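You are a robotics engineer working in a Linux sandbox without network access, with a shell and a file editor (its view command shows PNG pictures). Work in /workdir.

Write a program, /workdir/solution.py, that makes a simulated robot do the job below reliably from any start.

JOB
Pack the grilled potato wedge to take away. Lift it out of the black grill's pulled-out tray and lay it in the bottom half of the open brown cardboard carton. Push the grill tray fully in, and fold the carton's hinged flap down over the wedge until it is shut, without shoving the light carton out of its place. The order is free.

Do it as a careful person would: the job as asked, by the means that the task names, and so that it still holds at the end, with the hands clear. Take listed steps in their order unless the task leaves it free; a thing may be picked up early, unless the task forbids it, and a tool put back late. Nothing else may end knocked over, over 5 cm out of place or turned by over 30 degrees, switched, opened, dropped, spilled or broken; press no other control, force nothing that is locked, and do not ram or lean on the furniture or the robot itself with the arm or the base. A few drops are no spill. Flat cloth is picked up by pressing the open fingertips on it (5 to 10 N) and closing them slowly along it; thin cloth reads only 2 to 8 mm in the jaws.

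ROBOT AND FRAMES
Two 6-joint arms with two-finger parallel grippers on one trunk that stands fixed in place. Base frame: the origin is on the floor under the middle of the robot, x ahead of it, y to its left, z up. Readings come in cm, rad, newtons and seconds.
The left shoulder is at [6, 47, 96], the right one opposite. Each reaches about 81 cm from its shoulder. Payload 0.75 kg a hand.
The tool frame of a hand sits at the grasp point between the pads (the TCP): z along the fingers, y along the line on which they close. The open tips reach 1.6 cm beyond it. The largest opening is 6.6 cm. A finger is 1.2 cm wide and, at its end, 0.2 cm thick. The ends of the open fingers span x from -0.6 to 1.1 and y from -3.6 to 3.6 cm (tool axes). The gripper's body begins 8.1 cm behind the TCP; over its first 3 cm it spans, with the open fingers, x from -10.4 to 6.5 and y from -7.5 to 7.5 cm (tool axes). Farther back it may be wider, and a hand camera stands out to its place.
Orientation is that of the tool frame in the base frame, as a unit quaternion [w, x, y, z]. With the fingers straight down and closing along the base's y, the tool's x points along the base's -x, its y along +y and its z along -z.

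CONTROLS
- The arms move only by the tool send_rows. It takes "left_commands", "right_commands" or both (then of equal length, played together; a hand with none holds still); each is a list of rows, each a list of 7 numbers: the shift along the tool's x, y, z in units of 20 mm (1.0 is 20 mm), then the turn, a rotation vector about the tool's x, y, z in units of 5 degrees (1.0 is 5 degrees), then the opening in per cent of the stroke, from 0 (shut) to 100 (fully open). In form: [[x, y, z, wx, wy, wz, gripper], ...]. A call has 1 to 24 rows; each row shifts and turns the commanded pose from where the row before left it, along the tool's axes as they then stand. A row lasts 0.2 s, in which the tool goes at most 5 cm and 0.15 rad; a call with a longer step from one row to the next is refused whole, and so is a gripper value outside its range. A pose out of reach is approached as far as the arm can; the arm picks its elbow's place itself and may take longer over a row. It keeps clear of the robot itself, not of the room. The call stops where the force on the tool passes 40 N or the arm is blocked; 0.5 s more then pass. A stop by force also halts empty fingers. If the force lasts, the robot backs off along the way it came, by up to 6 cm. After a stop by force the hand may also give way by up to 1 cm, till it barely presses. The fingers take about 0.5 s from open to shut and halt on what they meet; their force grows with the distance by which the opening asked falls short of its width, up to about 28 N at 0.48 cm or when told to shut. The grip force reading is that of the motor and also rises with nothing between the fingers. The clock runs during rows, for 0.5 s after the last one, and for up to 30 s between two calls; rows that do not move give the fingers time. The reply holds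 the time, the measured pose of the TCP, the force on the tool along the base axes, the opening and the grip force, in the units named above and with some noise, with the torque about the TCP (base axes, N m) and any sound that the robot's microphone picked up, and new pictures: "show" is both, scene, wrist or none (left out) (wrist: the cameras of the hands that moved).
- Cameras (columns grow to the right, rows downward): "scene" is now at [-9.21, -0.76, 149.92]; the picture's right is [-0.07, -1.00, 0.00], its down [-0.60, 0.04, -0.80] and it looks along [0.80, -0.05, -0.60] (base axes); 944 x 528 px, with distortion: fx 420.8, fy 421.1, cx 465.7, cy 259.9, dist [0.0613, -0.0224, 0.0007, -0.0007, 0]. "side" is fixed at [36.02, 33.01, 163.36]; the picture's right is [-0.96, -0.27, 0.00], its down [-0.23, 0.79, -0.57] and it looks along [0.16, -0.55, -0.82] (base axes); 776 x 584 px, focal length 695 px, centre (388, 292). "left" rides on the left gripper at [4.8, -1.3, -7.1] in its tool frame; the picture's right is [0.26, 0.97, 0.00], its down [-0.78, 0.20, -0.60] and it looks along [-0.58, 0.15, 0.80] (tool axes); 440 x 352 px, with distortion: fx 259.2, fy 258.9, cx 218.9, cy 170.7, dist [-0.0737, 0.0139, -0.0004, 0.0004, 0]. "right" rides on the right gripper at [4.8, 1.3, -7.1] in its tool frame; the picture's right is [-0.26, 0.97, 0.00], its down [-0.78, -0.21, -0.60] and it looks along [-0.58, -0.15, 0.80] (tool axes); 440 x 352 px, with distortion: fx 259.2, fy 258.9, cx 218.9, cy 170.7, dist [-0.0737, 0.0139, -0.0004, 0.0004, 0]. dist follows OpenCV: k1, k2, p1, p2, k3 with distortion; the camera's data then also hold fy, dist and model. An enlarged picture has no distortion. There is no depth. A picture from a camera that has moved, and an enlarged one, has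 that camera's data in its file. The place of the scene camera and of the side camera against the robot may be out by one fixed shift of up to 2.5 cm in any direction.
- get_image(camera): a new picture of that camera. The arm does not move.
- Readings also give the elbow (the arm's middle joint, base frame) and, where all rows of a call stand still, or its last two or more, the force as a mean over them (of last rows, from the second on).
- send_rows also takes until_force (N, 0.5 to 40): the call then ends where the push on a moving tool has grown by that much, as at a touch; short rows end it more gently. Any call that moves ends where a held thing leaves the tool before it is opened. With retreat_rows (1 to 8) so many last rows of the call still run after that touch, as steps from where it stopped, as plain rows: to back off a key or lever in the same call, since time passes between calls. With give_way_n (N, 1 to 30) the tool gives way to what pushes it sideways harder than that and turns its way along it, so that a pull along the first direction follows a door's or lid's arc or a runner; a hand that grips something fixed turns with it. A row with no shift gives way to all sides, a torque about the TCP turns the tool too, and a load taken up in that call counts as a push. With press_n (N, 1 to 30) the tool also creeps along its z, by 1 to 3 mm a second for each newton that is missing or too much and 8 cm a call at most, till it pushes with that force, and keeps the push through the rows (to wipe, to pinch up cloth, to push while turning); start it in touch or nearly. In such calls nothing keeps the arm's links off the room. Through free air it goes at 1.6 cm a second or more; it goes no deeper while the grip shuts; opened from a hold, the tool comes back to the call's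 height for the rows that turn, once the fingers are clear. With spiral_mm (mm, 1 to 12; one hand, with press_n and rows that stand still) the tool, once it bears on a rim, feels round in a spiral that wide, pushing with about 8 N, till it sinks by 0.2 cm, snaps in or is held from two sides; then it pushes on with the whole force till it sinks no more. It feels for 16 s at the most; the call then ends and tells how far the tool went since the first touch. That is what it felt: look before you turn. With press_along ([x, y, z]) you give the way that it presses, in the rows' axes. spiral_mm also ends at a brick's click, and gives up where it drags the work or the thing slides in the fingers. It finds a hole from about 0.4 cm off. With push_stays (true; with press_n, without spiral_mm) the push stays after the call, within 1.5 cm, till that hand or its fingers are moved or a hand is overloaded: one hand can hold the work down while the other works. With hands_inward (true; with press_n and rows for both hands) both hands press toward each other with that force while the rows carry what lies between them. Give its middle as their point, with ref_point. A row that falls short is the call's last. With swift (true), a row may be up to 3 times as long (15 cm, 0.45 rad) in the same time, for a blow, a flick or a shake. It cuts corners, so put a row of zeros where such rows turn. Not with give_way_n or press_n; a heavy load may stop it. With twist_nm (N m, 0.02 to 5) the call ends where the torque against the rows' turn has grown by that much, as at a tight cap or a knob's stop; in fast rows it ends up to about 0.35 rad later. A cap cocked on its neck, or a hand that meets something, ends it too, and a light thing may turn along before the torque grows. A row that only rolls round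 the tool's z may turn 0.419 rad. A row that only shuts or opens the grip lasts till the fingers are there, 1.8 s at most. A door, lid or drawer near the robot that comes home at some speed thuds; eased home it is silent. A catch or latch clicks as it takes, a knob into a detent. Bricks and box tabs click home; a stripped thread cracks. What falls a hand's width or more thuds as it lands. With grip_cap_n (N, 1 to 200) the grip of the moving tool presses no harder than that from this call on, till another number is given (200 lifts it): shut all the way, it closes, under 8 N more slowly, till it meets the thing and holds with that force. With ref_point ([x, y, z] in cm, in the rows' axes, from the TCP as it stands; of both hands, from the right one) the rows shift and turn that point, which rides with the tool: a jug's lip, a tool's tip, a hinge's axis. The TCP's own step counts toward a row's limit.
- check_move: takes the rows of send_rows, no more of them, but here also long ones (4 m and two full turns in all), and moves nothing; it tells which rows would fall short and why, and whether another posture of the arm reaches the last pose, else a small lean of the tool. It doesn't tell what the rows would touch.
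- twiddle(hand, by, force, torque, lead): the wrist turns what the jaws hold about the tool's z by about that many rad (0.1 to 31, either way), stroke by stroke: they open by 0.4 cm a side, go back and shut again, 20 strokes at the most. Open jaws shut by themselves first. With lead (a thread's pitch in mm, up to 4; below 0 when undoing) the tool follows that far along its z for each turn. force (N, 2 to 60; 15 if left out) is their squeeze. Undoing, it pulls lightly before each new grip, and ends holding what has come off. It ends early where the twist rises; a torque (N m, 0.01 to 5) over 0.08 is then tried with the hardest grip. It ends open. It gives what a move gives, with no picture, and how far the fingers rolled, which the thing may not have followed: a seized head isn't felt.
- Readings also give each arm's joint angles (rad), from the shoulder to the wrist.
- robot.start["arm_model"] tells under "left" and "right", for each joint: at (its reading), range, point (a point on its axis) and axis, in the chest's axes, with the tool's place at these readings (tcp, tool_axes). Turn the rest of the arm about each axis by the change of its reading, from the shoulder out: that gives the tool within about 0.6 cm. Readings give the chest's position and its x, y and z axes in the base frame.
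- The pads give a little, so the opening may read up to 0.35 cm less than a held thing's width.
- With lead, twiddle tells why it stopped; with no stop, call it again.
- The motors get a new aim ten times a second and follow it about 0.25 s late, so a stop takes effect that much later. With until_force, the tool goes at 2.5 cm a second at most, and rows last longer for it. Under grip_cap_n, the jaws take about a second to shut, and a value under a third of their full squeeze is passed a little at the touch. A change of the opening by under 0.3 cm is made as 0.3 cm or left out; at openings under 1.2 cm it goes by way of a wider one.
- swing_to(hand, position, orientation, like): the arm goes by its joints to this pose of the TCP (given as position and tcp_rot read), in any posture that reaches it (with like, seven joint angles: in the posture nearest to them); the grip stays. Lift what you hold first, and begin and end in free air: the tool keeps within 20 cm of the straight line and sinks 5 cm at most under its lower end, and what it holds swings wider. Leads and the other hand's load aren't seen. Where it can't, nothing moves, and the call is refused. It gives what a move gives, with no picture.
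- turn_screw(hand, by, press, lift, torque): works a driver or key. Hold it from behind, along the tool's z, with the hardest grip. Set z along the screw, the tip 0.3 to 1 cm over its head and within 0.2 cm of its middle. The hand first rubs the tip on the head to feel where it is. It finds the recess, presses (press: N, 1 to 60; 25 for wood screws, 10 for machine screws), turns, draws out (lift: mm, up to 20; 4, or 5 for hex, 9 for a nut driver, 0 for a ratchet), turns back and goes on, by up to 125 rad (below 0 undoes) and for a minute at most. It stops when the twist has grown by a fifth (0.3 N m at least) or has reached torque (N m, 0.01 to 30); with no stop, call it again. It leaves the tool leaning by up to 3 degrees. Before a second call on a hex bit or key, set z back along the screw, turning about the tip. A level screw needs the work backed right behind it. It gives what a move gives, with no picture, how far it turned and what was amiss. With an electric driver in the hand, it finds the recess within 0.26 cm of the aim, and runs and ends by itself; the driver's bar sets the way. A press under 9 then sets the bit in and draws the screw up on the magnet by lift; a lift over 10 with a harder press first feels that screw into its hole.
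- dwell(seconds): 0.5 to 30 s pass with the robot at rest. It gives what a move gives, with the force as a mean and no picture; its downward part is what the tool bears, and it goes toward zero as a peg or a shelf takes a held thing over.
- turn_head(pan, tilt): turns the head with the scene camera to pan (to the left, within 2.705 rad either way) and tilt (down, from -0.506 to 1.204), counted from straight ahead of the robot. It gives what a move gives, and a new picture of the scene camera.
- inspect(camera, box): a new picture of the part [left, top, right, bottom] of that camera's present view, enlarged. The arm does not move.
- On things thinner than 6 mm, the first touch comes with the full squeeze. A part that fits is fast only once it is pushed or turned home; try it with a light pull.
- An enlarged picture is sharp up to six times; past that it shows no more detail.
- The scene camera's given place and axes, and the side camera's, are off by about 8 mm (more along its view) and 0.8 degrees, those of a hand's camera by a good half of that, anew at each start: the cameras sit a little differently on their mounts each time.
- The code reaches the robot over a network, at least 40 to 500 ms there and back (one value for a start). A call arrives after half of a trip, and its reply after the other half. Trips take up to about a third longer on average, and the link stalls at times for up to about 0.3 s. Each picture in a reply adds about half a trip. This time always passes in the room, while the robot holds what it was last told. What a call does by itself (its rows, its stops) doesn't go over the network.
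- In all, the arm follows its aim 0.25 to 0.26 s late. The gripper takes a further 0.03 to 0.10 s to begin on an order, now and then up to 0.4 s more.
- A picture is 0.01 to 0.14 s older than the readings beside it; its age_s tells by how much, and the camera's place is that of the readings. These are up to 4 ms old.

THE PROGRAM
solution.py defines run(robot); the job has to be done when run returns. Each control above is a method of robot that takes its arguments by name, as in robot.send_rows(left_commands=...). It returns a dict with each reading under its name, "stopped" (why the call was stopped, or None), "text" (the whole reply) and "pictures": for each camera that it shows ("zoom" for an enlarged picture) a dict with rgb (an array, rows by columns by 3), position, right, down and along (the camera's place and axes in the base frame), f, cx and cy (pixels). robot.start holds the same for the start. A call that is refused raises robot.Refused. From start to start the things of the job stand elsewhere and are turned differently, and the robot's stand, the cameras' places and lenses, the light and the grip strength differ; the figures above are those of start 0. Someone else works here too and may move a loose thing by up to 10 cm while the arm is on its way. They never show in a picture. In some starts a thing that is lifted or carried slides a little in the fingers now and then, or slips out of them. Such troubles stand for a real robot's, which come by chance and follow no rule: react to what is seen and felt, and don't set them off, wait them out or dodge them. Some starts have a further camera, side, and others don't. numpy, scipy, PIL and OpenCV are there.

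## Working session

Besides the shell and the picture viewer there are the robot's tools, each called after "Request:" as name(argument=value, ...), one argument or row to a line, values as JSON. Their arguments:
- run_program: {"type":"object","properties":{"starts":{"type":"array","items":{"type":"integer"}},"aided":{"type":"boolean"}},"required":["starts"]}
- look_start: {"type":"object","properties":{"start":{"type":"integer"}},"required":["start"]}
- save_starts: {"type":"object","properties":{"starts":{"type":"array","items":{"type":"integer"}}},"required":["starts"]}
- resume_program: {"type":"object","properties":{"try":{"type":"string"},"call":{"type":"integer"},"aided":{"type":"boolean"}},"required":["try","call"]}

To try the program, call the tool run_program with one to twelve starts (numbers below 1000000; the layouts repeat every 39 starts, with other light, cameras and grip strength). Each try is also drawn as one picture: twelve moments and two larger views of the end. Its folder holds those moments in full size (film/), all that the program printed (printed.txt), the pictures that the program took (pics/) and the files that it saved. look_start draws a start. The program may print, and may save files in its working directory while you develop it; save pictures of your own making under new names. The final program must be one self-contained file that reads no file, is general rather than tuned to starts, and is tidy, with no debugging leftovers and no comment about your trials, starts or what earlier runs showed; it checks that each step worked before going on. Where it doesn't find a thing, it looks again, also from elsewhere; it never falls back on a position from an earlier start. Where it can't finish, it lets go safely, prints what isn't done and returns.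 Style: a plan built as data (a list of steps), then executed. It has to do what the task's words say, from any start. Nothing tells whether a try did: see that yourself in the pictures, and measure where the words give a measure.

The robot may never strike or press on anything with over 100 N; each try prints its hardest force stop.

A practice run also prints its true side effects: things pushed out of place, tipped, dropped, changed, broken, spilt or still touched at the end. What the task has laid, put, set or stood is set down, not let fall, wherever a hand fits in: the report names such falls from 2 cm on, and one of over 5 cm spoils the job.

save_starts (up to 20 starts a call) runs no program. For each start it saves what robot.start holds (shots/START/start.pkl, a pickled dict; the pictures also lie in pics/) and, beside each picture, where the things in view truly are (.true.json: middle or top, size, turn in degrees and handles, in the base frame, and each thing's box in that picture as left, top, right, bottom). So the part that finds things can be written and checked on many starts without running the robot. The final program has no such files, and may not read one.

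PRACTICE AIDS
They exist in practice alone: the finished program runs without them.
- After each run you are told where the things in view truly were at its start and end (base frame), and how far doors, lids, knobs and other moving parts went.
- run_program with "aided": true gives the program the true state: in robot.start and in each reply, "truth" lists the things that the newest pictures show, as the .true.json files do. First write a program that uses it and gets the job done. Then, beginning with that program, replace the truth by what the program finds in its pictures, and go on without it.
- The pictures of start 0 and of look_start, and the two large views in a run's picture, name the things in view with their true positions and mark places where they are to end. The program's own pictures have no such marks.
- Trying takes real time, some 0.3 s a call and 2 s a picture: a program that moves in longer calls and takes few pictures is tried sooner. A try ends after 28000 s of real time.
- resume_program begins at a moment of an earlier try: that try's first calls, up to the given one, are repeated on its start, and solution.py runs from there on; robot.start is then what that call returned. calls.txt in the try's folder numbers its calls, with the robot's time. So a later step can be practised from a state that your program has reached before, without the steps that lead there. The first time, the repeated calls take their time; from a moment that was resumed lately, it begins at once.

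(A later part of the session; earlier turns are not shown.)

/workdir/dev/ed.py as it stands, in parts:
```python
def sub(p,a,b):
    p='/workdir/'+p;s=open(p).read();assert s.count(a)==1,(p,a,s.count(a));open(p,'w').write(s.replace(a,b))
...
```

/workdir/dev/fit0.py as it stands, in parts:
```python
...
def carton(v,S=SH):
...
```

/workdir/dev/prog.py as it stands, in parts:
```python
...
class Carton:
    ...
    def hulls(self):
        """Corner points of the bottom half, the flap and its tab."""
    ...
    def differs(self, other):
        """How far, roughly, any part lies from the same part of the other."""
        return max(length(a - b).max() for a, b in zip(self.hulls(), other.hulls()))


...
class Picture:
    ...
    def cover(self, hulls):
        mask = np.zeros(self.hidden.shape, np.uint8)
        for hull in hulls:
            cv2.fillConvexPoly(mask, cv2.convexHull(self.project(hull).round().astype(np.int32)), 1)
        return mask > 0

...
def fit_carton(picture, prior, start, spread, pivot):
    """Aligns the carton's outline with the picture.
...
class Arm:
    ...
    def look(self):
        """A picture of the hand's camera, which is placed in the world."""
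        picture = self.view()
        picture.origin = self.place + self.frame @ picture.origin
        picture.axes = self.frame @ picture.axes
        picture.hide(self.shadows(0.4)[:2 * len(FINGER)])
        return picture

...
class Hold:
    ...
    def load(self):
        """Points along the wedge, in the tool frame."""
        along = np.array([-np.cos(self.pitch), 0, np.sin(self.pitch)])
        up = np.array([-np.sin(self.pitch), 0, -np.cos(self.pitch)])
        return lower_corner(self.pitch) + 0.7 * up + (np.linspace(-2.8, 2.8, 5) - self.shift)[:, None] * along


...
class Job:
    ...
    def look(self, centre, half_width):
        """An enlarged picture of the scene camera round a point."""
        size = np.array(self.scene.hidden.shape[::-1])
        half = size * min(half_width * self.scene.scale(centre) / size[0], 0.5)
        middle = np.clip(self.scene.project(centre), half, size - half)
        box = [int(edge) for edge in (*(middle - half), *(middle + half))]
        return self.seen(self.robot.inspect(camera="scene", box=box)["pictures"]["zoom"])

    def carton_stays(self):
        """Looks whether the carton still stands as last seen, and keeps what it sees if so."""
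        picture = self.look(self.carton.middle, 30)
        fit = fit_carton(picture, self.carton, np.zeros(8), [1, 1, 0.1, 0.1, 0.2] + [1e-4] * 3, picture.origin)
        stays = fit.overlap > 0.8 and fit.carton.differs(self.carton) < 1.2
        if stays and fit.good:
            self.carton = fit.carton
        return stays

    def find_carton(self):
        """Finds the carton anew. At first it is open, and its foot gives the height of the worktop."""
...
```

View /workdir/dev/m1.png

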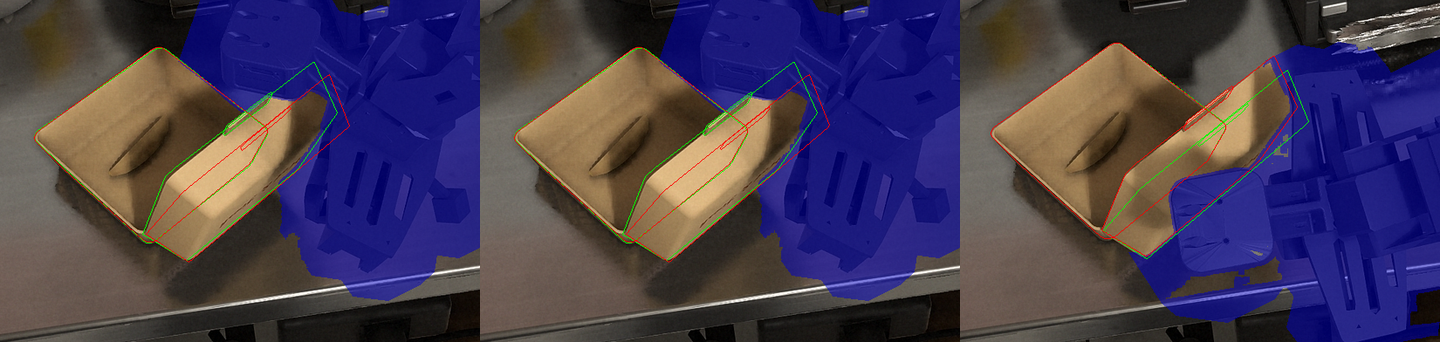

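```bash
cd /workdir && python3 - <<'E'
import sys;sys.path.insert(0,'dev')
from ed import *
sub('src/e_job.py','''        """Looks whether the carton still stands as last seen, and keeps what it sees if so."""
        picture = self.look(self.carton.middle, 30)
        fit = fit_carton(picture, self.carton, np.zeros(8), [1, 1, 0.1, 0.1, 0.2] + [1e-4] * 3, picture.origin)
''','''        """Looks whether the carton still stands as last seen, and keeps what it sees if so.

        The angle of a flap that an arm partly hides can't be told, and is left as it was.
        """
        picture = self.look(self.carton.middle, 30)
        flap = picture.cover(self.carton.hulls()[1:])
        swing = 0.01 if (flap & picture.hidden).sum() > 0.03 * flap.sum() else 0.2
        fit = fit_carton(picture, self.carton, np.zeros(8), [1, 1, 0.1, 0.1, swing] + [1e-4] * 3, picture.origin)
''')
E
python3 dev/build.py x1.py; awk '/== lay_wedge/,/== wedge_in_carton/' runs/039_start63/log.txt | cut -c1-220 | head -30; grep -E "plan_grasp|calibrate" runs/039_start63/log.txt | tail -3| cut -c1-200;  python3 - <<'E'
import sys,pickle,glob;sys.path.insert(0,'dev')
from prog import *
for f in sorted(glob.glob('runs/039_start62/stay*')):
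    p,c=pickle.load(open(f,'rb'));flap=p.cover(c.hulls()[1:])
    fit=fit_carton(p,c,np.zeros(8),[1,1,.1,.1,.01]+[1e-4]*3,p.origin)
    print((flap&p.hidden).sum()/flap.sum(),fit.overlap,fit.carton.differs(c))
E
```

```text
== lay_wedge
  #47 inspect
> stays 0.94 0.77 0.2
> carton_stays True [0.2s]
> plan_carry 15 [ 37.61 -35.91  85.    -1.01   0.18   0.11] [ 36.2  -19.24  84.99  -1.17   0.19   0.08] [35.   -4.95 84.99 -1.31  0.2   0.05] end [35.   -4.95 80.54 -1.31  0.2   0.05] offset [ 0.19  0.63 -1.46]
  #48 64.8 r n2 [ 36.94 -36.41  86.42] F [ -1.  -0. -10.] w 1.4 4.1   wedge.centre=[37.3, -36.1, 85.3]
  #49 68.3 r n14 [34.56 -6.09 86.27] F [ -9. -16.  -1.] w 1.4 3.8   wedge.centre=[34.8, -5.4, 85.2]
  #50 inspect
> stays 0.93 0.49 0.13
> carton_stays True [0.2s]
  #51 70.0 r n4 [34.45 -6.15 82.89] F [3. 3. 5.] w 1.4 3.6   wedge.centre=[34.6, -5.5, 81.8]
  #52 70.8 r n1 [34.4  -6.11 82.7 ] F [3. 4. 5.] w 1.4 4.4   wedge.centre=[34.6, -5.4, 81.6]
  #53 71.6 r n1 [34.4  -6.1  82.44] F [2. 4. 6.] w 1.4 4.2   wedge.centre=[34.6, -5.4, 81.4]
  #54 72.4 r n1 [34.36 -6.14 82.27] F [2. 5. 6.] w 1.4 4.3   wedge.centre=[34.5, -5.4, 81.2]
  #55 73.2 r n1 [34.38 -6.11 82.24] F [1. 2. 9.] w 1.36 4.0   wedge.centre=[34.6, -5.4, 81.1] x lid.now=110.4
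  #56 74.0 r n1 [34.4  -6.11 82.24] F [-6. -8.  3.] w 1.36 3.5  
> feel 0.76 [0.0s]
  #57 76.1 r n2 [34.46 -6.15 82.27] F [-3. -6. -1.] w 3.16 0.1   wedge.centre=[34.5, -5.5, 81.1] floor.top=[33.9, -5.4, 80.2] x lid.now=111.2
  #58 77.3 r n3 [34.53 -6.28 83.91] F [-2. -3. -8.] w 3.16 0.1   floor.yaw=-26.0 x lid.now=111.8
  #59 78.1 r n1 [34.48 -6.15 84.18] F [11. 17. -3.] w 3.16 0.0  
  #60 79.3 r n3 [34.42 -6.02 86.44] F [-1. -3. -9.] w 3.16 0.1  
  #61 80.5 r n3 [34.32 -6.01 88.53] F [-1. -2. -8.] w 3.16 0.1  
  #62 81.7 r n3 [34.38 -6.2  90.79] F [-2. -2. -9.] w 3.16 0.1  
    lay_wedge None carton Carton([35.13 -4.63 78.44], 4.24, 1.92) grill Grill([ 49.64 -34.22  78.54], 0.058, 17.20)
== wedge_in_carton
> plan_grasp (Move([ 37.13 -35.53  82.42  -1.     0.18   0.11], [0. 0. 1.], 0.000, 0.24), Hold(0.000, 0.21, 0.000)) [0.1s]
> plan_grasp (Move([ 37.13 -35.53  82.42  -1.     0.18   0.11], [0. 0. 1.], 0.000, 0.24), Hold(0.000, 0.21, 0.000)) [0.1s]
> calibrate left [ 0.46  0.35 -0.06 -1.1   0.27  1.4 ] [ 1.07  0.66 -1.21]
0.11425255338904364 0.9491560032670842 1.0878012360309752
0.11258124419684308 0.9526603094067816 0.8425391037041214
0.32098038060448947 0.9285648190987323 0.035204619937707064
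0.3249278265480469 0.9290860650990386 0.037290244817545136
```

```bash
cd /workdir && sed -i 's/swing = 0.01 if (flap/swing = 1e-4 if (flap/' src/e_job.py && python3 dev/build.py final && python3 - <<'E'
import sys,pickle,glob;sys.path.insert(0,'dev')
from prog import *
for f in sorted(glob.glob('runs/039_start62/stay*')):
    p,c=pickle.load(open(f,'rb'));flap=p.cover(c.hulls()[1:])
    fit=fit_carton(p,c,np.zeros(8),[1,1,.1,.1,1e-4]+[1e-4]*3,p.origin)
    print((flap&p.hidden).sum()/flap.sum(),fit.overlap,fit.carton.differs(c))
E
```

```text
0.11425255338904364 0.9578396502118212 0.7231824310270878
0.11258124419684308 0.9584814253050506 0.7105014290538068
0.32098038060448947 0.9306451986027251 0.01988700731568782
0.3249278265480469 0.9311479207691417 0.022343703266960238
```

View /workdir/runs/038_start59/film.png

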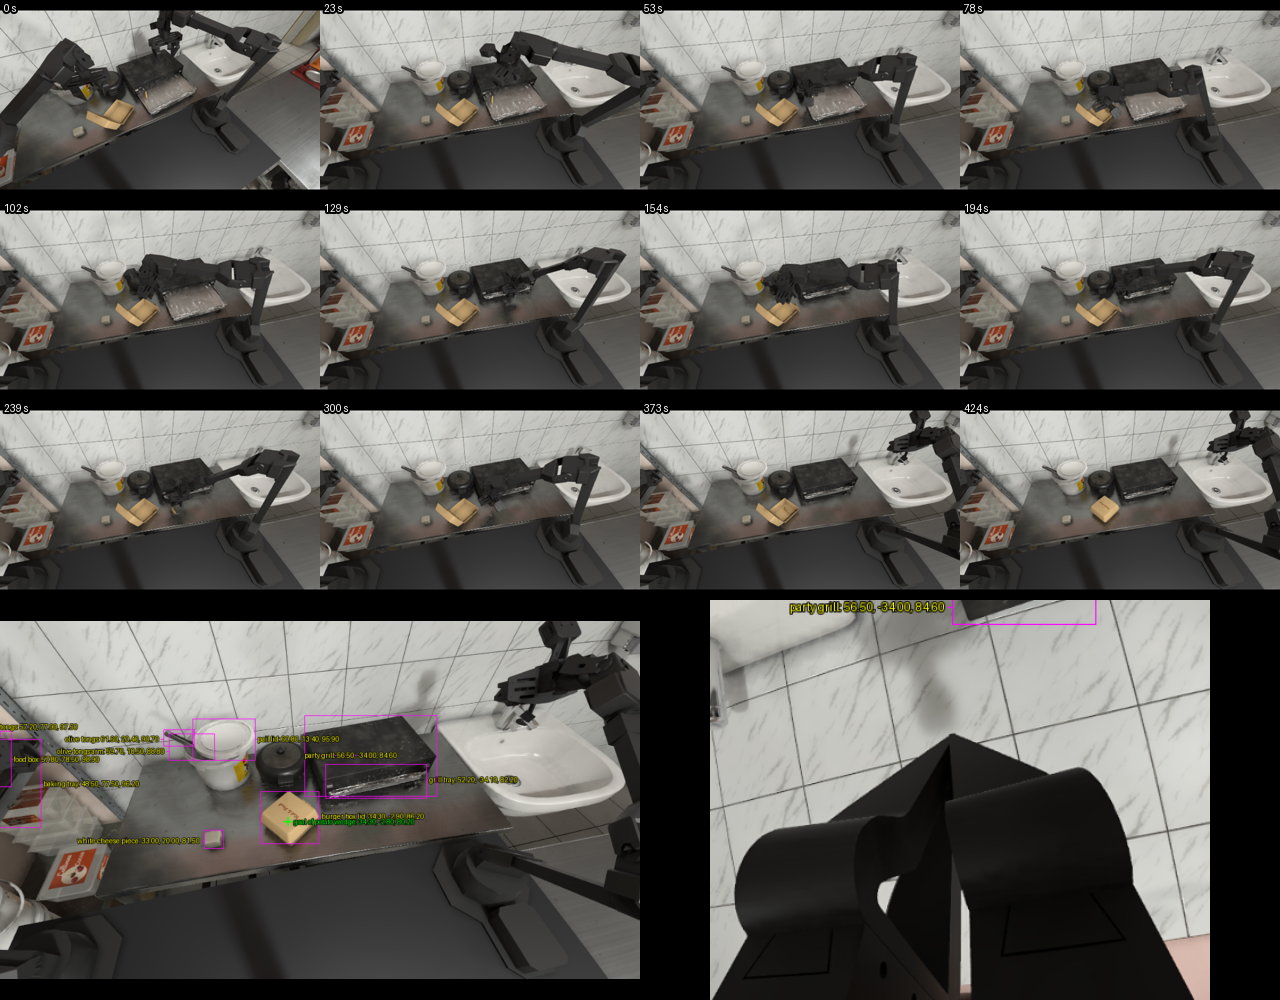

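```bash
cd /workdir && wc solution.py && awk 'length>120' solution.py | head && ls runs | tail -5 && sed -n 1,330p solution.py
```

```text
 1689  9639 78967 solution.py
038_start65
038_start66
038_start67
039_start62
039_start63
"""Pack a potato wedge: lay it in the carton, push the grill tray in, fold the flap shut.

Lengths are in cm and angles in rad. The world is the base frame as the scene camera sees it; each
arm learns how its own readings differ from that. A hand pose is six numbers: the place of the TCP,
the yaw of the tool's -x, and the lean of the fingers (a horizontal vector as long as the angle).
"""
import itertools
from dataclasses import dataclass, replace
from typing import Callable

import cv2
import numpy as np
from scipy.ndimage import map_coordinates
from scipy.optimize import least_squares
from scipy.spatial.transform import Rotation

X, Y, Z = np.eye(3)
FINGERS_DOWN = np.diag([-1.0, 1.0, -1.0])


class Setback(Exception):
    """A step did not go as planned; the message says what was seen or felt."""


# ---------------------------------------------------------------------------------------- geometry

def turn(vector):
    """Rotation matrices from rotation vectors."""
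    vector = np.asarray(vector, float)
    return Rotation.from_rotvec(vector.reshape(-1, 3)).as_matrix().reshape(vector.shape + (3,))


def about(axis, angle):
    return turn(np.asarray(angle, float)[..., None] * axis)


def wrap(angle):
    return (angle + np.pi) % (2 * np.pi) - np.pi


def heading(yaw):
    return np.stack([np.cos(yaw), np.sin(yaw), np.zeros_like(yaw)], -1)


def bearing(vector):
    return np.arctan2(vector[..., 1], vector[..., 0])


def length(vector):
    return np.linalg.norm(vector, axis=-1)


def choices(*options):
    """Every combination of the options, as one array for each of them."""
    return np.array(list(itertools.product(*options)), float).T


def frames(poses):
    """The tool's axes, as columns, for hand poses."""
    lean = np.stack([poses[..., 5], -poses[..., 4], np.zeros_like(poses[..., 4])], -1)
    return turn(lean) @ about(Z, poses[..., 3]) @ FINGERS_DOWN


def pose_of(place, frame):
    fingers = frame[:, 2]
    across = max(length(fingers[:2]), 1e-9)
    lean = fingers[:2] / across * np.arctan2(across, -fingers[2])
    upright = turn([lean[1], -lean[0], 0]).T @ frame
    return np.r_[place, bearing(-upright[:, 0]), lean]


def poses_at(place, yaw, pitch, roll, point):
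    """Poses that put a point of the tool at a place; pitch leans along the yaw, roll across it."""
    lean = pitch[:, None] * heading(yaw) + roll[:, None] * heading(yaw + np.pi / 2)
    poses = np.c_[np.broadcast_to(place, lean.shape), yaw, lean[:, :2]]
    poses[:, :3] -= (frames(poses) @ point[..., None])[..., 0]
    return poses


def shifted(poses, by):
    by = np.asarray(by, float)
    return poses + np.concatenate([by, np.zeros_like(by)], -1)


def between(start, end, step, swing=0.1):
    """Poses from just after start up to end, at most step and swing apart."""
    gap = end - start
    count = int(max(length(gap[:3]) / step, length(gap[3:]) / swing)) + 1
    return start + np.arange(1, count + 1)[:, None] / count * gap


@dataclass(frozen=True)
class Box:
    """Something to keep the hand away from. The fingers may touch it where their radius is under touch."""
    centre: np.ndarray
    axes: np.ndarray
    half: np.ndarray
    margin: float
    touch: float = 0.0

    @classmethod
    def spanning(cls, origin, axes, low, high, margin, touch=0.0):
        low, high = np.array(low, float), np.array(high, float)
        return cls(origin + axes @ (low + high) / 2, axes, np.abs(high - low) / 2, margin, touch)

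    def distance(self, points):
        excess = np.abs((points - self.centre) @ self.axes) - self.half
        return length(np.maximum(excess, 0)) + np.minimum(excess.max(-1), 0)


# -------------------------------------------------------------------------------------- the things

@dataclass(frozen=True)
class Carton:
    """A clamshell of two tapered halves. Yaw points from the hinge to the front wall."""
    base: np.ndarray
    yaw: float
    flap: float

    FLOOR, RIM, HEIGHT, CORNER = 5.5, 6.5, 3.6, 0.7
    HINGE, FLAP_MIDDLE, FLAP_TOP, FLAP_DEPTH = 6.62, 6.7, 5.65, 3.45
    TAB_HALF, TAB_START, TAB_END = 1.85, 12.9, 14.4
    THICKNESS = 0.25

    @property
    def axes(self):
        return about(Z, self.yaw)

    @property
    def hinge(self):
        return self.base + self.axes @ [-self.HINGE, 0, self.HEIGHT]

    @property
    def flap_axes(self):
        """Columns: away from the hinge, along the hinge, out of the flap's top."""
        return self.axes @ about(Y, -self.flap)

    @property
    def middle(self):
        return (self.base + self.hinge + self.flap_axes @ [self.FLAP_MIDDLE, 0, self.FLAP_DEPTH]) / 2

    @classmethod
    def rounded_square(cls, half, height):
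        arc = heading(np.linspace(0, np.pi / 2, 4)) * cls.CORNER + [half - cls.CORNER, half - cls.CORNER, height]
        return np.concatenate([arc * [a, b, 1] for a in (1, -1) for b in (1, -1)])

    def hulls(self):
        """Corner points of the bottom half, the flap and its tab."""
        bottom = np.r_[self.rounded_square(self.FLOOR, 0), self.rounded_square(self.RIM, self.HEIGHT)]
        flap = np.r_[self.rounded_square(self.RIM, 0), self.rounded_square(self.FLAP_TOP, self.FLAP_DEPTH)]
        tab = choices((self.TAB_START, self.TAB_END), (-self.TAB_HALF, self.TAB_HALF), (0.1, 0.25)).T
        hinge, flap_axes = self.hinge, self.flap_axes
        return [self.base + bottom @ self.axes.T,
                hinge + (flap + self.FLAP_MIDDLE * X) @ flap_axes.T,
                hinge + tab @ flap_axes.T]

    @classmethod
    def walls(cls, origin, axes, lower, upper, height, margin):
        slant = np.arctan2(upper - lower, height)
        half = np.array([0.1, max(lower, upper) - 0.3, np.hypot(upper - lower, height) / 2])
        sides = [axes @ about(Z, quarter * np.pi / 2) for quarter in range(4)]
        return [Box(origin + side @ [(lower + upper) / 2, 0, height / 2], side @ about(Y, slant), half, margin)
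                for side in sides]

    def bottom_boxes(self, margin=1.8):
        return self.walls(self.base, self.axes, self.FLOOR, self.RIM, self.HEIGHT, margin)

    def flap_boxes(self, margin=2.2):
        """The flap's top, its tab and its four walls."""
        axes, top = self.flap_axes, self.FLAP_TOP
        centre = self.hinge + axes[:, 0] * self.FLAP_MIDDLE
        return [Box.spanning(centre, axes, (-top, -top, self.FLAP_DEPTH - 0.2), (top, top, self.FLAP_DEPTH), margin),
                Box.spanning(self.hinge, axes, (self.TAB_START, -self.TAB_HALF, 0),
                             (self.TAB_END, self.TAB_HALF, 0.3), margin),
                *self.walls(centre, axes, self.RIM, top, self.FLAP_DEPTH, margin)]

    def boxes(self):
        return self.bottom_boxes() + self.flap_boxes()

    def gap(self, points):
        """How far points on the worktop lie from the carton's foot."""
        return length(np.maximum(np.abs((points - self.base) @ self.axes)[..., :2] - self.FLOOR, 0))

    def adjusted(self, change):
        return Carton(self.base + change[:3], self.yaw + change[3], self.flap + change[4])

    def differs(self, other):
        """How far, roughly, any part lies from the same part of the other."""
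        return max(length(a - b).max() for a, b in zip(self.hulls(), other.hulls()))


@dataclass(frozen=True)
class Grill:
    """Front is the foot of the middle of its front face, yaw points inward, out is the tray's travel."""
    front: np.ndarray
    yaw: float
    out: float = 0.0

    HALF_WIDTH, DEPTH, HEIGHT, SLOT, TABLE_EDGE = 19.8, 24.7, 9.2, 6.2, 20.0
    RUNNER = (0.1, 17.55, 5.0)
    TRAY_HALF, TRAY_FLOOR, TRAY_RIM, TRAY_WALL, TRAY_LIP = 18.0, 2.0, 3.4, 1.7, 2.8

    @property
    def axes(self):
        return about(Z, self.yaw)

    def local(self, point):
        return (point - self.front) @ self.axes

    def at(self, inward, left, up):
        return self.front + self.axes @ [inward, left, up]

    def box(self, low, high, margin, touch=0.0):
        return Box.spanning(self.front, self.axes, low, high, margin, touch)

    def body_boxes(self):
        """The housing round its slot, and the waffle iron and the round pail in a row with it."""
        wide, half = self.HALF_WIDTH, self.TRAY_HALF
        return [self.box((0, -wide, self.SLOT), (self.DEPTH, wide, self.HEIGHT), 1.8),
                self.box((0, half, 0), (self.DEPTH, wide, self.HEIGHT), 1.5),
                self.box((0, -half, 0), (self.DEPTH, -wide, self.HEIGHT), 1.5),
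                self.box((1, wide, 0), (self.DEPTH, wide + 21, self.HEIGHT), 1.5),
                *[Box(self.at(20.5, 50.4, 11), about(Z, sixth * np.pi / 3), np.array([9.3, 5.4, 11]), 2.0)
                  for sixth in range(3)]]

    def tray_boxes(self):
        half, wall, rim = self.TRAY_HALF, -self.out - self.TRAY_WALL, self.TRAY_RIM
        return [self.box((wall, -half, 0), (5, half, self.TRAY_FLOOR), 1.5, touch=1.0),
                self.box((wall, half - 0.4, 0), (0, half + 0.2, rim), 0.8),
                self.box((wall, 0.4 - half, 0), (0, -half - 0.2, rim), 0.8),
                self.box((-self.out - self.TRAY_LIP, -half, 0), (wall + 0.4, half, rim), 0.8)]

    def in_tray(self, point):
        inward, left, _ = self.local(point)
        return -self.out - self.TRAY_WALL < inward < 4 and abs(left) < self.TRAY_HALF


@dataclass(frozen=True)
class Wedge:
    """Foot is the point on its support under its middle; seen is how much of its length showed."""
    foot: np.ndarray
    yaw: float
    seen: float

    LENGTH, HALF_WIDTH, HALF_HEIGHT = 6.8, 0.85, 0.6


# ------------------------------------------------------------------------------------------ vision

TAN = 0.24


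class Picture:
    """A picture without distortion or colour cast, with its camera."""

    def __init__(self, data):
        rgb = data["rgb"]
        self.focal = data["f"]
        self.centre = np.array([data["cx"], data["cy"]]) - 0.5
        self.origin = np.array(data["position"], float)
        self.axes = np.array([data["right"], data["down"], data["along"]], float).T
        if data.get("dist") is not None:
            ideal = np.array([[self.focal, 0, self.centre[0]], [0, self.focal, self.centre[1]], [0, 0, 1]])
            lens = ideal.copy()
            lens[1, 1] = data["fy"]
            rgb = cv2.undistort(rgb, lens, np.array(data["dist"], float), None, ideal)
        self.rgb = rgb
        samples = rgb[::3, ::3].reshape(-1, 3).astype(np.float32)
        samples = samples[(samples.max(1) < 245) & (samples.min(1) > 25)]
        cast = np.log(samples / samples[:, 1:2])
        grey = cast[np.abs(cast[:, 0] - cast[:, 2]) < 0.3]
        gain = np.exp(-np.median(grey, axis=0)) if len(grey) else np.ones(3, np.float32)
        image = cv2.GaussianBlur(rgb * gain, (0, 0), 0.7)
        self.light = image[..., :2].mean(2)
        self.yellow = self.light - image[..., 2]
        self.tan = self.yellow / (self.light + 20)
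        self.hidden = np.zeros(rgb.shape[:2], bool)

    def project(self, points):
        local = (points - self.origin) @ self.axes
        return self.centre + self.focal * local[..., :2] / np.maximum(local[..., 2:], 0.5)

    def cast(self, pixels, height):
        """Where the rays through these pixels meet a level plane."""
        flat = (np.asarray(pixels, float) - self.centre) / self.focal
        rays = np.concatenate([flat, np.ones_like(flat[..., :1])], -1) @ self.axes.T
        return self.origin + rays * (height - self.origin[2]) / np.minimum(rays[..., 2:], -1e-3)

    def scale(self, point):
        """Pixels to a cm at this point."""
        return self.focal / ((point - self.origin) @ self.axes[:, 2])

    def cover(self, hulls):
        mask = np.zeros(self.hidden.shape, np.uint8)
        for hull in hulls:
            cv2.fillConvexPoly(mask, cv2.convexHull(self.project(hull).round().astype(np.int32)), 1)
        return mask > 0

    def hide(self, hulls):
        """Marks the dark pixels that parts of the robot may account for."""
        self.hidden |= self.cover(hulls) & grown((self.tan < 0.12) & (self.light < 100), 3)


def grown(mask, by):
    return cv2.dilate(np.uint8(mask), np.ones((2 * int(by) + 1,) * 2, np.uint8)) > 0


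def sample(image, pixels, outside=np.nan):
    return map_coordinates(image, [pixels[..., 1], pixels[..., 0]], order=1, cval=outside)


def climb(score, start, reaches, count):
    """Maximises a score of many candidates at once on ever finer grids round the best so far."""
    best = np.array(start, float)
    for stage, reach in enumerate(reaches):
        grid = best + choices(*[np.linspace(-r, r, count if r else 1) for r in reach]).T
        values = score(grid, stage)
        best = grid[values.argmax()]
    return best, values.max()


def finger_offset(picture, half_opening):
    """How far a hand camera sits from its stated place, from the outline of the open fingers.

    The picture's camera is given in the tool frame. Returns the offset and a quality from 0 to 1.
    """
    outline = np.array([[-1.47, 0.38, -2.5], [-0.3, 0, 1.6], [0.9, 0, 1.6], [0.9, 0.2, 1.6], [1.56, 1.65, -1.5]])
    edges = [(side, (outline[[i, i + 1]] + half_opening * Y) * [1, side, 1], count)
             for side in (1, -1) for i, count in ((0, 20), (1, 8), (3, 16))]
    shade = np.log(picture.light + 15)
```

```bash
cd /workdir && sed -n 330,760p solution.py
```

```text
    shade = np.log(picture.light + 15)
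    blurred = [cv2.GaussianBlur(shade, (0, 0), blur) for blur in (3, 3, 1, 1)]

    def contrast(offsets, stage):
        steps = []
        for side, ends, count in edges:
            start, end = np.moveaxis(picture.project(ends - offsets[:, None]), 1, 0)
            pixels = start[:, None] + np.linspace(0.05, 0.95, count)[:, None] * (end - start)[:, None]
            outward = side * (end - start)[:, None, ::-1] * [1, -1] / length(end - start)[:, None, None]
            reach = outward * (3 if stage < 2 else 1.2)
            steps.append(sample(blurred[stage], pixels + reach) - sample(blurred[stage], pixels - reach))
        return np.tanh(np.nan_to_num(np.concatenate(steps, 1)) / 0.3).mean(1)

    return climb(contrast, np.zeros(3), [[reach] * 3 for reach in (1.5, 0.4, 0.2, 0.06)], 11)


def silhouette(pixel_sets, spacing=4):
    """Points on the outer outline of overlapping convex shapes: two corners, a share and a normal each."""
    orders = [cv2.convexHull(np.float32(pixels), returnPoints=False)[:, 0] for pixels in pixel_sets]
    rings = [np.float32(pixels[order]) for pixels, order in zip(pixel_sets, orders)]
    found, first = [], 0
    for pixels, order, ring in zip(pixel_sets, orders, rings):
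        for i, j in zip(order, np.roll(order, -1)):
            edge = pixels[j] - pixels[i]
            count = min(round(length(edge) / spacing), 150)
            normal = edge[::-1] * [1, -1] / max(length(edge), 1e-9)
            normal *= np.sign(normal @ (pixels[i] - pixels.mean(0)))
            for share in (np.arange(count) + 0.5) / max(count, 1):
                point = tuple(map(float, pixels[i] + share * edge))
                if all(cv2.pointPolygonTest(other, point, True) < -2 for other in rings if other is not ring):
                    found.append((first + i, first + j, share, *normal))
        first += len(pixels)
    found = np.array(found).reshape(-1, 5)
    return found[:, 0].astype(int), found[:, 1].astype(int), found[:, 2:3], found[:, 3:]


def tan_edges(picture, pixels, normals, reach):
    """The edge of something tan that lies nearest along each normal, and a weight for it."""
    steps = np.arange(-reach - 3, reach + 3.01, 0.5)
    lines = pixels[:, None] + steps[:, None] * normals[:, None]
    tan, yellow, steps = sample(picture.tan, lines), sample(picture.yellow, lines), steps[6:-6]
    drop = np.nan_to_num(yellow[:, 4:-8] - yellow[:, 8:-4])
    inside, outside = np.nan_to_num(tan[:, :-12]), np.nan_to_num(tan[:, 12:], nan=9)
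    visible = sample(np.float32(picture.hidden), lines[:, 6:-6], 1) < 0.5
    merit = drop * ((inside > TAN) & (outside < inside + 0.03) & visible)
    merit *= np.clip((inside - outside) / 0.12, 0.05, 1) * np.exp(-0.7 * (steps / reach) ** 2)
    rows, best = np.arange(len(pixels)), merit.argmax(1)
    near = np.clip(best[:, None] + np.arange(-3, 4), 0, len(steps) - 1)
    peak = np.maximum(drop[rows[:, None], near] - 0.5 * drop[rows, best][:, None], 0) + 1e-9
    shift = (peak * steps[near]).sum(1) / peak.sum(1)
    strength = merit[rows, best]
    return pixels + shift[:, None] * normals, np.clip(strength / 15, 0, 1) * (strength > 3)


@dataclass(frozen=True)
class CartonFit:
    """The carton as a picture shows it; twist is the error in the camera's turn."""
    carton: Carton
    twist: np.ndarray
    matched: float
    overlap: float

    @property
    def good(self):
        return self.matched > 0.4 and self.overlap > 0.8

    @property
    def merit(self):
        return self.matched + 2 * self.overlap


def twisted_hulls(carton, twist, pivot):
    return [pivot + (hull - pivot) @ turn(twist) for hull in carton.hulls()]


def fit_carton(picture, prior, start, spread, pivot):
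    """Aligns the carton's outline with the picture.

    Start and spread hold eight numbers: the change in place, yaw and flap, and the camera's twist.
    """
    def corners(change):
        return [picture.project(hull) for hull in twisted_hulls(prior.adjusted(change), change[5:], pivot)]

    change, spread = np.array(start, float), np.array(spread, float)
    weights = np.zeros(1)
    for reach in (18, 12, 7, 4, 2.5, 2):
        i, j, share, normals = silhouette(corners(change))
        if len(share) < 20:
            break

        def outline(change):
            pixels = np.concatenate(corners(change))
            return pixels[i] * (1 - share) + pixels[j] * share

        edges, weights = tan_edges(picture, outline(change), normals, reach)
        change = least_squares(
            lambda change: np.r_[((outline(change) - edges) * normals).sum(1) * weights, 1.5 * change / spread],
            change, loss="soft_l1", f_scale=max(0.5, reach / 6), x_scale=spread, max_nfev=8).x
    carton = prior.adjusted(change)
    model = picture.cover(twisted_hulls(carton, change[5:], pivot))
    tan, visible = picture.tan > TAN, grown(model, np.clip(1.5 * picture.scale(carton.base), 1, 60)) & ~picture.hidden
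    overlap = (model & tan & visible).sum() / max(((model | tan) & visible).sum(), 1)
    return CartonFit(carton, change[5:], np.mean(weights > 0.3), overlap)


def slide_to_match(picture, hull_sets, shrink=4):
    """For each shape: how well it covers the tan pixels at its best place, and the shift to there."""
    evidence = np.float32(np.where(picture.tan > TAN, 1, np.where(picture.hidden, 0, -1)))
    evidence = cv2.resize(evidence, None, fx=1 / shrink, fy=1 / shrink, interpolation=cv2.INTER_AREA)
    border = max(evidence.shape) // 3
    evidence = np.pad(evidence, border, constant_values=-0.1)
    results = []
    for hulls in hull_sets:
        shape = cv2.resize(np.float32(picture.cover(hulls)), None, fx=1 / shrink, fy=1 / shrink,
                           interpolation=cv2.INTER_AREA)
        _, merit, _, corner = cv2.minMaxLoc(cv2.matchTemplate(evidence, shape, cv2.TM_CCORR))
        results.append((merit, (np.array(corner) - border) * shrink))
    return results


def search_carton(picture, base, flaps, height_spread):
    """The best fit of a carton that is turned any way and stands near base."""
    guesses = [Carton(base, yaw, flap) for yaw in np.radians(np.arange(0, 360, 10)) for flap in flaps]
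    matches = slide_to_match(picture, [guess.hulls() for guess in guesses])
    fits, tried = [], []
    for k in np.argsort([-merit for merit, _ in matches]):
        guess = guesses[k]
        if any(abs(wrap(guess.yaw - other.yaw)) < 0.3 and abs(guess.flap - other.flap) < 0.3 for other in tried):
            continue
        tried.append(guess)
        middle = guess.middle
        moved = picture.cast(picture.project(middle) + matches[k][1], middle[2]) - middle
        spread = [3, 3, height_spread, 0.3, 0.3, 1e-4, 1e-4, 1e-4]
        fits.append(fit_carton(picture, replace(guess, base=base + moved), np.zeros(8), spread, picture.origin))
        if len(fits) == 4:
            break
    return max(fits, key=lambda fit: fit.merit)


def sight_carton(picture, carton, tcp, place_spread):
    """Fits a known carton in a hand's picture, to learn the error in the hand's place and turn."""
    spins = [picture.axes[:, 2] * angle for angle in np.linspace(-0.2, 0.2, 7)]
    matches = slide_to_match(picture, [twisted_hulls(carton, spin, tcp) for spin in spins], shrink=2)
    fits = []
    for k in np.argsort([-merit for merit, _ in matches])[:2]:
        shift = matches[k][1] / picture.scale(carton.middle)
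        start = np.r_[picture.axes[:, :2] @ shift, 0, 0, spins[k]]
        fits.append(fit_carton(picture, carton, start, [place_spread] * 3 + [1e-4, 1e-4] + [0.08] * 3, tcp))
    return max(fits, key=lambda fit: fit.merit)


def patches(mask):
    """The connected patches of a mask, the largest first."""
    count, labels, stats, _ = cv2.connectedComponentsWithStats(np.uint8(mask))
    order = 1 + np.argsort(-stats[1:count, cv2.CC_STAT_AREA])
    return [labels == k for k in order[:12] if stats[k, cv2.CC_STAT_AREA] >= 15]


def pixels_of(patch):
    return np.argwhere(patch)[:, ::-1]


def grill_probes(reach):
    """Points on the grill in pairs, the first of which looks lighter, with a weight for each pair."""
    wide, deep, top = Grill.HALF_WIDTH, Grill.DEPTH, Grill.HEIGHT
    pairs = []
    for left in np.linspace(-0.9, 0.9, 14) * wide:
        pairs.append(([deep + reach, left, top], [deep - reach, left, top], 0.5))
        pairs += [([0.1, left, top], [0.1 + side * 2 * reach, left, top], 0.7) for side in (1, -1)]
    for inward in np.linspace(0.05, 0.95, 10) * deep:
        pairs.append(([inward, -wide - reach, top], [inward, -wide + reach, top], 1))
    for side, shift, beside in itertools.product((1, -1), (-0.7, 0.7), (Z * (0.8 + reach), Y * (0.6 + reach))):
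        runner = np.array(Grill.RUNNER) * [1, side, 1] + shift * Y
        pairs.append((runner, runner + beside * [1, np.sign(shift), 1], 2))
    lighter, darker, weights = (np.array(column, float) for column in zip(*pairs))
    return lighter, darker, weights / weights.sum()


def locate_grill(picture, table, near=None):
    """The grill as a dark slab with two light runner ends, and a quality from 0 to 1."""
    shade = np.log(picture.light + 10)

    def placed(points, options):
        feet = np.c_[options[:, :2], np.full(len(options), table)]
        return picture.project(feet[:, None] + points @ about(Z, -options[:, 2]))

    if near is None:
        options = choices(np.arange(30, 80, 1.5), np.arange(-60, 60, 1.5), np.arange(-0.45, 0.46, 0.075)).T
        lighter, darker, _ = grill_probes(1.5)
        edge = (lighter[:, 0] > Grill.DEPTH) | (lighter[:, 1] < -Grill.HALF_WIDTH)
        slab = choices(np.linspace(2, Grill.DEPTH - 2, 4), np.linspace(-17, 17, 6), [Grill.HEIGHT]).T
        soft = cv2.GaussianBlur(shade, (0, 0), 2)
        merit = np.concatenate([
            np.minimum(sample(soft, placed(lighter[edge], part), 0) - sample(soft, placed(darker[edge], part), 9),
                       0.7).mean(1) - 3 * sample(soft, placed(slab, part), 9).std(1)
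            for part in np.array_split(options, 16)])
        start = options[merit.argmax()]
    else:
        start = np.r_[near.front[:2], near.yaw]
    scale = picture.scale(np.r_[start[:2], table])
    stages = [(grill_probes(reach), cv2.GaussianBlur(shade, (0, 0), reach * scale / 2)) for reach in (1, 0.5, 0.3)]

    def contrast(options, stage):
        (lighter, darker, weights), image = stages[stage]
        step = sample(image, placed(lighter, options)) - sample(image, placed(darker, options))
        return np.tanh(np.nan_to_num(step) / 0.3) @ weights

    (x, y, yaw), quality = climb(contrast, start, [(3, 3, 0.12), (0.9, 0.9, 0.035), (0.4, 0.4, 0.015)], 11)
    return Grill(np.array([x, y, table]), yaw), quality


def tray_travel(picture, grill):
    """How far the tray is out, from the glints on its front rim, and how clearly they stand out."""
    travels = np.arange(-2.5, 21, 0.1)
    travel, left = choices(travels, np.linspace(-15, 15, 61))
    points = grill.front + np.c_[-travel - Grill.TRAY_LIP, left, 0 * left + Grill.TRAY_RIM] @ grill.axes.T
    pixels = picture.project(points)
    strip = sample(np.log(picture.light + 10), pixels).reshape(len(travels), -1)
    clear = sample(np.float32(picture.hidden | (picture.tan > TAN)), pixels, 1).reshape(strip.shape) < 0.5
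    ripple = np.nan_to_num(np.abs(strip[2:] - strip[:-2])) * clear[1:-1]
    profile = np.convolve(ripple.sum(1) / np.maximum(clear[1:-1].sum(1), 20), np.hanning(31) / 15, "same")
    return travels[1 + profile.argmax()], profile.max()


def measure_wedge(picture, patch, support):
    """The wedge that this patch shows if it lies on this support, else None.

    What lies off the axis of the patch's thick part is a reflection in the tray's wall.
    """
    weights = cv2.distanceTransform(np.uint8(patch), cv2.DIST_L2, 5)[patch].astype(float) ** 4
    points = picture.cast(pixels_of(patch), support + Wedge.HALF_HEIGHT)[:, :2]
    _, directions = np.linalg.eigh(np.cov(points.T, aweights=weights))
    near = np.abs((points - np.average(points, 0, weights)) @ directions[:, 0]) < 1.4
    if near.mean() < 0.65:
        return None
    points = points[near]
    _, directions = np.linalg.eigh(np.cov(points.T))
    low, high = np.percentile(points @ directions, [0.5, 99.5], axis=0)
    width, span = high - low
    if not (3 < span < 8.6 and width > 0.9 and span > 1.4 * width):
        return None
    middle = directions @ [points.mean(0) @ directions[:, 0], (low[1] + high[1]) / 2]
    yaw = bearing(directions[:, 1])
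    along, across = ((points - middle) @ about(Z, yaw)[:2, :2]).T
    return Wedge(np.r_[middle, support], wrap(yaw + np.pi * (np.polyfit(along, across, 2)[0] > 0)), span)


def blueness(picture, blur, mix):
    """A measure of hue that is lower for the wedge than for card; mix allows for the hue of shadows."""
    blurred = cv2.GaussianBlur(np.float32(picture.rgb), (0, 0), blur)
    red, green, blue = np.moveaxis(np.log(blurred + 4), -1, 0)
    return blue - green - mix * (green - red)


def wedge_coloured(picture, carton, grill):
    """The tan pixels apart from the carton and, outside the tray, from its reflection in the worktop."""
    outline, hue = picture.cover(carton.hulls()), blueness(picture, 1.5, 0.9)
    card = hue[outline & (picture.tan > TAN)]
    mirrored = hue > (np.median(card) - 0.02 if len(card) > 500 else np.inf)
    tray = choices((-grill.out - Grill.TRAY_LIP, 0), (-Grill.TRAY_HALF, Grill.TRAY_HALF), (0, Grill.TRAY_RIM)).T
    mirrored &= ~picture.cover([grill.front + tray @ grill.axes.T])
    return (picture.tan > 0.21) & ~mirrored & ~grown(outline, np.clip(0.6 * picture.scale(carton.middle), 1, 20))


def loose_wedges(picture, carton, grill):
    """What may be the wedge, in the tray or on the worktop; the likeliest first."""
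    table, floor, found = grill.front[2], grill.front[2] + Grill.TRAY_FLOOR, []
    for patch in patches(wedge_coloured(picture, carton, grill)):
        yellow, around = np.median(picture.yellow[patch]), picture.yellow[grown(patch, 5) & ~grown(patch, 2)]
        if not 0.25 < np.median(picture.tan[patch]) < 0.45 or np.mean(around > 0.55 * yellow) > 0.35:
            continue
        in_tray = grill.in_tray(picture.cast(pixels_of(patch).mean(0), floor + Wedge.HALF_HEIGHT))
        wedge = measure_wedge(picture, patch, floor if in_tray else table)
        if wedge and (in_tray or yellow > 26 and grill.local(wedge.foot)[0] < 3):
            found.append((yellow * (1.5 if in_tray else 1), wedge))
    return [wedge for _, wedge in sorted(found, key=lambda entry: -entry[0])]


def floor_mark(picture, carton):
    """How clearly something of the wedge's shape is less blue than the carton's floor on both its sides.

    A shadow shifts the hue as well, and so vanishes for one of the mixes.
    """
    x, y, yaw = choices(*[np.arange(-4.5, 4.6, 0.3)] * 2, np.arange(16) * np.pi / 16)
    spines = np.c_[x, y, 0 * x + Wedge.HALF_HEIGHT][:, None] + np.linspace(-2, 2, 5)[:, None] * heading(yaw)[:, None]
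    inside = np.abs(spines[..., :2]).max((1, 2)) < Carton.FLOOR - 0.5
    flanks = np.multiply.outer([-1.7, 0, 1.7], heading(yaw[inside] + np.pi / 2)[:, None])
    pixels = picture.project(carton.base + (spines[inside] + flanks) @ carton.axes.T)
    blur = 0.2 * picture.scale(carton.base)
    tints = np.array([sample(blueness(picture, blur, mix), pixels) for mix in (0.5, 0.9, 1.3)])
    contrast = np.nan_to_num(tints[:, ::2] - tints[:, 1:2]).min((0, 1))
    return np.sort(contrast, 1)[:, 1].max()


# ---------------------------------------------------------------------------------------- the arms

UPPER_ARM, FOREARM, HAND = 30.59, 30.0, 19.97
SHOULDER = np.array([6.0, 47.0, 0.0])
STROKE, PINCH_OPENING, RELEASE_OPENING = 6.6, 2.7, 3.2
GRIP_FORCE, SHUT_FORCE = 4.0, 10.0
TIP = np.array([0.3, 0.0, 1.6])
EASY_REACH, FULL_REACH = 56.5, 59.3

# Spheres that fill a finger (x, y beyond the pad, z, radius) and the rest of the hand.
FINGER = np.array([[0.0, 0.15, 1.3, 0.3], [0.6, 0.15, 1.3, 0.3], [-0.2, 0.45, 0.4, 0.5], [0.7, 0.45, 0.4, 0.5],
                   [-0.4, 0.7, -0.6, 0.7], [0.8, 0.7, -0.6, 0.7], [-0.6, 0.95, -1.8, 0.95], [0.9, 0.95, -1.8, 0.95],
                   [-1.0, 1.2, -3.2, 1.2], [1.1, 1.2, -3.2, 1.2], [-1.5, 1.4, -4.7, 1.5], [1.5, 1.4, -4.7, 1.5],
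                   [0.0, 1.2, -6.4, 1.9]])
BODY = np.array([[x, y, -8.5, 1.8] for x in (-1.3, 1.3) for y in (-6.1, -3.1, 0, 3.1, 6.1)]
                + [[3.2, 0, -10, 2], [-5.5, 0, -11.2, 2.4], [-9.2, -0.8, -11.2, 2.9], [-9.2, 0.8, -11.2, 2.9],
                   [-1.4, 0, -11.8, 3], [0, 0, -14.5, 3.2], [0, 0, -17.3, 3.4], [0, 0, -20, 3.9]])
HAND_CAMERA = np.array([5.1, -1.3, -8.2, 1.7])


def joint_angles(wrist, frame):
    """Waist, shoulder, elbow, forearm roll, wrist pitch and wrist spin; wrist counts from the shoulder."""
    span = np.clip(length(wrist), 5, UPPER_ARM + FOREARM - 0.01)
    waist = bearing(wrist)
    shoulder = (np.arccos(wrist[..., 2] / length(wrist))
                - np.arccos((UPPER_ARM ** 2 + span ** 2 - FOREARM ** 2) / (2 * UPPER_ARM * span)))
    elbow = np.arccos((span ** 2 - UPPER_ARM ** 2 - FOREARM ** 2) / (2 * UPPER_ARM * FOREARM))
    hand = about(Y, -shoulder - elbow) @ about(Z, -waist) @ frame
    return np.stack([waist, shoulder, elbow, np.arctan2(hand[..., 1, 2], hand[..., 0, 2]),
                     np.arccos(np.clip(hand[..., 2, 2], -1, 1)), np.arctan2(hand[..., 2, 1], -hand[..., 2, 0])], -1)


def linkage(angles):
    """Elbow, wrist and TCP, counted from the shoulder, and the tool's axes."""
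    upper = about(Z, angles[..., 0]) @ about(Y, angles[..., 1])
    fore = upper @ about(Y, angles[..., 2])
    frame = fore @ about(Z, angles[..., 3]) @ about(Y, angles[..., 4]) @ about(Z, angles[..., 5])
    elbow = UPPER_ARM * upper[..., 2]
    wrist = elbow + FOREARM * fore[..., 2]
    return elbow, wrist, wrist + HAND * frame[..., 2], frame


def friction_lead(angles, way):
    """How far each joint's aim must run ahead, given the way that it last moved."""
    lead = way * np.array([0.003, 0.007, 0.009, 0.003, 0.004, 0.003])
    if way[1] < 0:
        lead[1] = -0.0008 * max(length(linkage(angles)[1][:2]) - 11, 5)
    return lead


class Arm:
    """One arm, moved in world poses.

    It learns the shift from its readings to the world (offset), the errors in its joints' zeros (bias)
    and how far its camera sits from the stated place (mount).
    """

    def __init__(self, robot, side):
        self.robot, self.side = robot, side
        self.sign = 1 if side == "left" else -1
        self.anchor = np.array(robot.start["chest position"], float) + SHOULDER * [1, self.sign, 1]
        self.offset, self.bias, self.mount = np.zeros(3), np.zeros(6), np.zeros(3)
        self.aligned = False
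        self.note(robot.start)
        self.opening, self.grip_cap = STROKE, 200
        self.reset_aim()

    def note(self, reply):
        w, x, y, z = reply[f"{self.side}_tcp_rot"]
        self.read_place = np.array(reply[f"{self.side}_position"], float)
        self.read_frame = Rotation.from_quat([x, y, z, w]).as_matrix()
        self.read_angles = joint_angles(self.read_place - HAND * self.read_frame[:, 2] - self.anchor, self.read_frame)
        self.width = reply[f"{self.side}_width"]

    def reset_aim(self):
        self.aim = (self.read_place, self.read_frame)
        self.goal, self.way, self.trim = self.read_angles, np.zeros(6), np.zeros(6)

    @property
    def shoulder(self):
        return self.anchor + self.offset

    @property
    def place(self):
        return self.shoulder + linkage(self.read_angles + self.bias)[2]

    @property
    def frame(self):
        return linkage(self.read_angles + self.bias)[3]

    @property
    def tip(self):
        return self.place + self.frame @ TIP

    @property
    def pose(self):
        return self.unwound(pose_of(self.place, self.frame))

    @property
    def rest_pose(self):
        return np.r_[self.shoulder + [29, 2 * self.sign - 5, 20], 0, 0.9, 0]

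    @property
    def parked(self):
        return length(self.place - self.rest_pose[:3]) < 3

    @property
    def holding(self):
        return self.grip_cap == GRIP_FORCE and 0.5 < self.width < 2.8

    def calibrate(self, place, frame):
        """Explains where the hand was seen to be, with errors that are small at the fingertips in usual postures."""
        usual = joint_angles(choices(np.linspace(27, 54, 4), [0], [9]).T, FINGERS_DOWN)

        def misfit(errors):
            bias, offset = errors[:6], errors[6:]
            _, _, reach, axes = linkage(self.read_angles + bias)
            return np.r_[(self.anchor + offset + reach - place) / 0.25,
                         Rotation.from_matrix(axes @ frame.T).as_rotvec() / 0.008,
                         (linkage(usual + bias)[2] - linkage(usual)[2]).ravel() / 1.4, bias / 0.045, offset / 1.7]

        self.bias, self.offset = np.split(least_squares(misfit, np.zeros(9)).x, [6])
        self.aligned = True

    def wrists(self, poses):
        return poses[..., :3] - HAND * frames(poses)[..., 2] - self.shoulder

    def angles(self, poses):
        """The joint angles for the poses, as the motors will read them."""
        return joint_angles(self.wrists(poses), frames(poses)) - self.bias

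    def unwound(self, poses):
        """The same poses, with the yaw that the wrist reaches without passing its end stop."""
        poses, angles = np.array(poses, float), self.angles(poses)
        centre = angles[..., 0] - wrap(angles[..., 5])
        poses[..., 3] = centre + wrap(poses[..., 3] - centre)
        return poses
```

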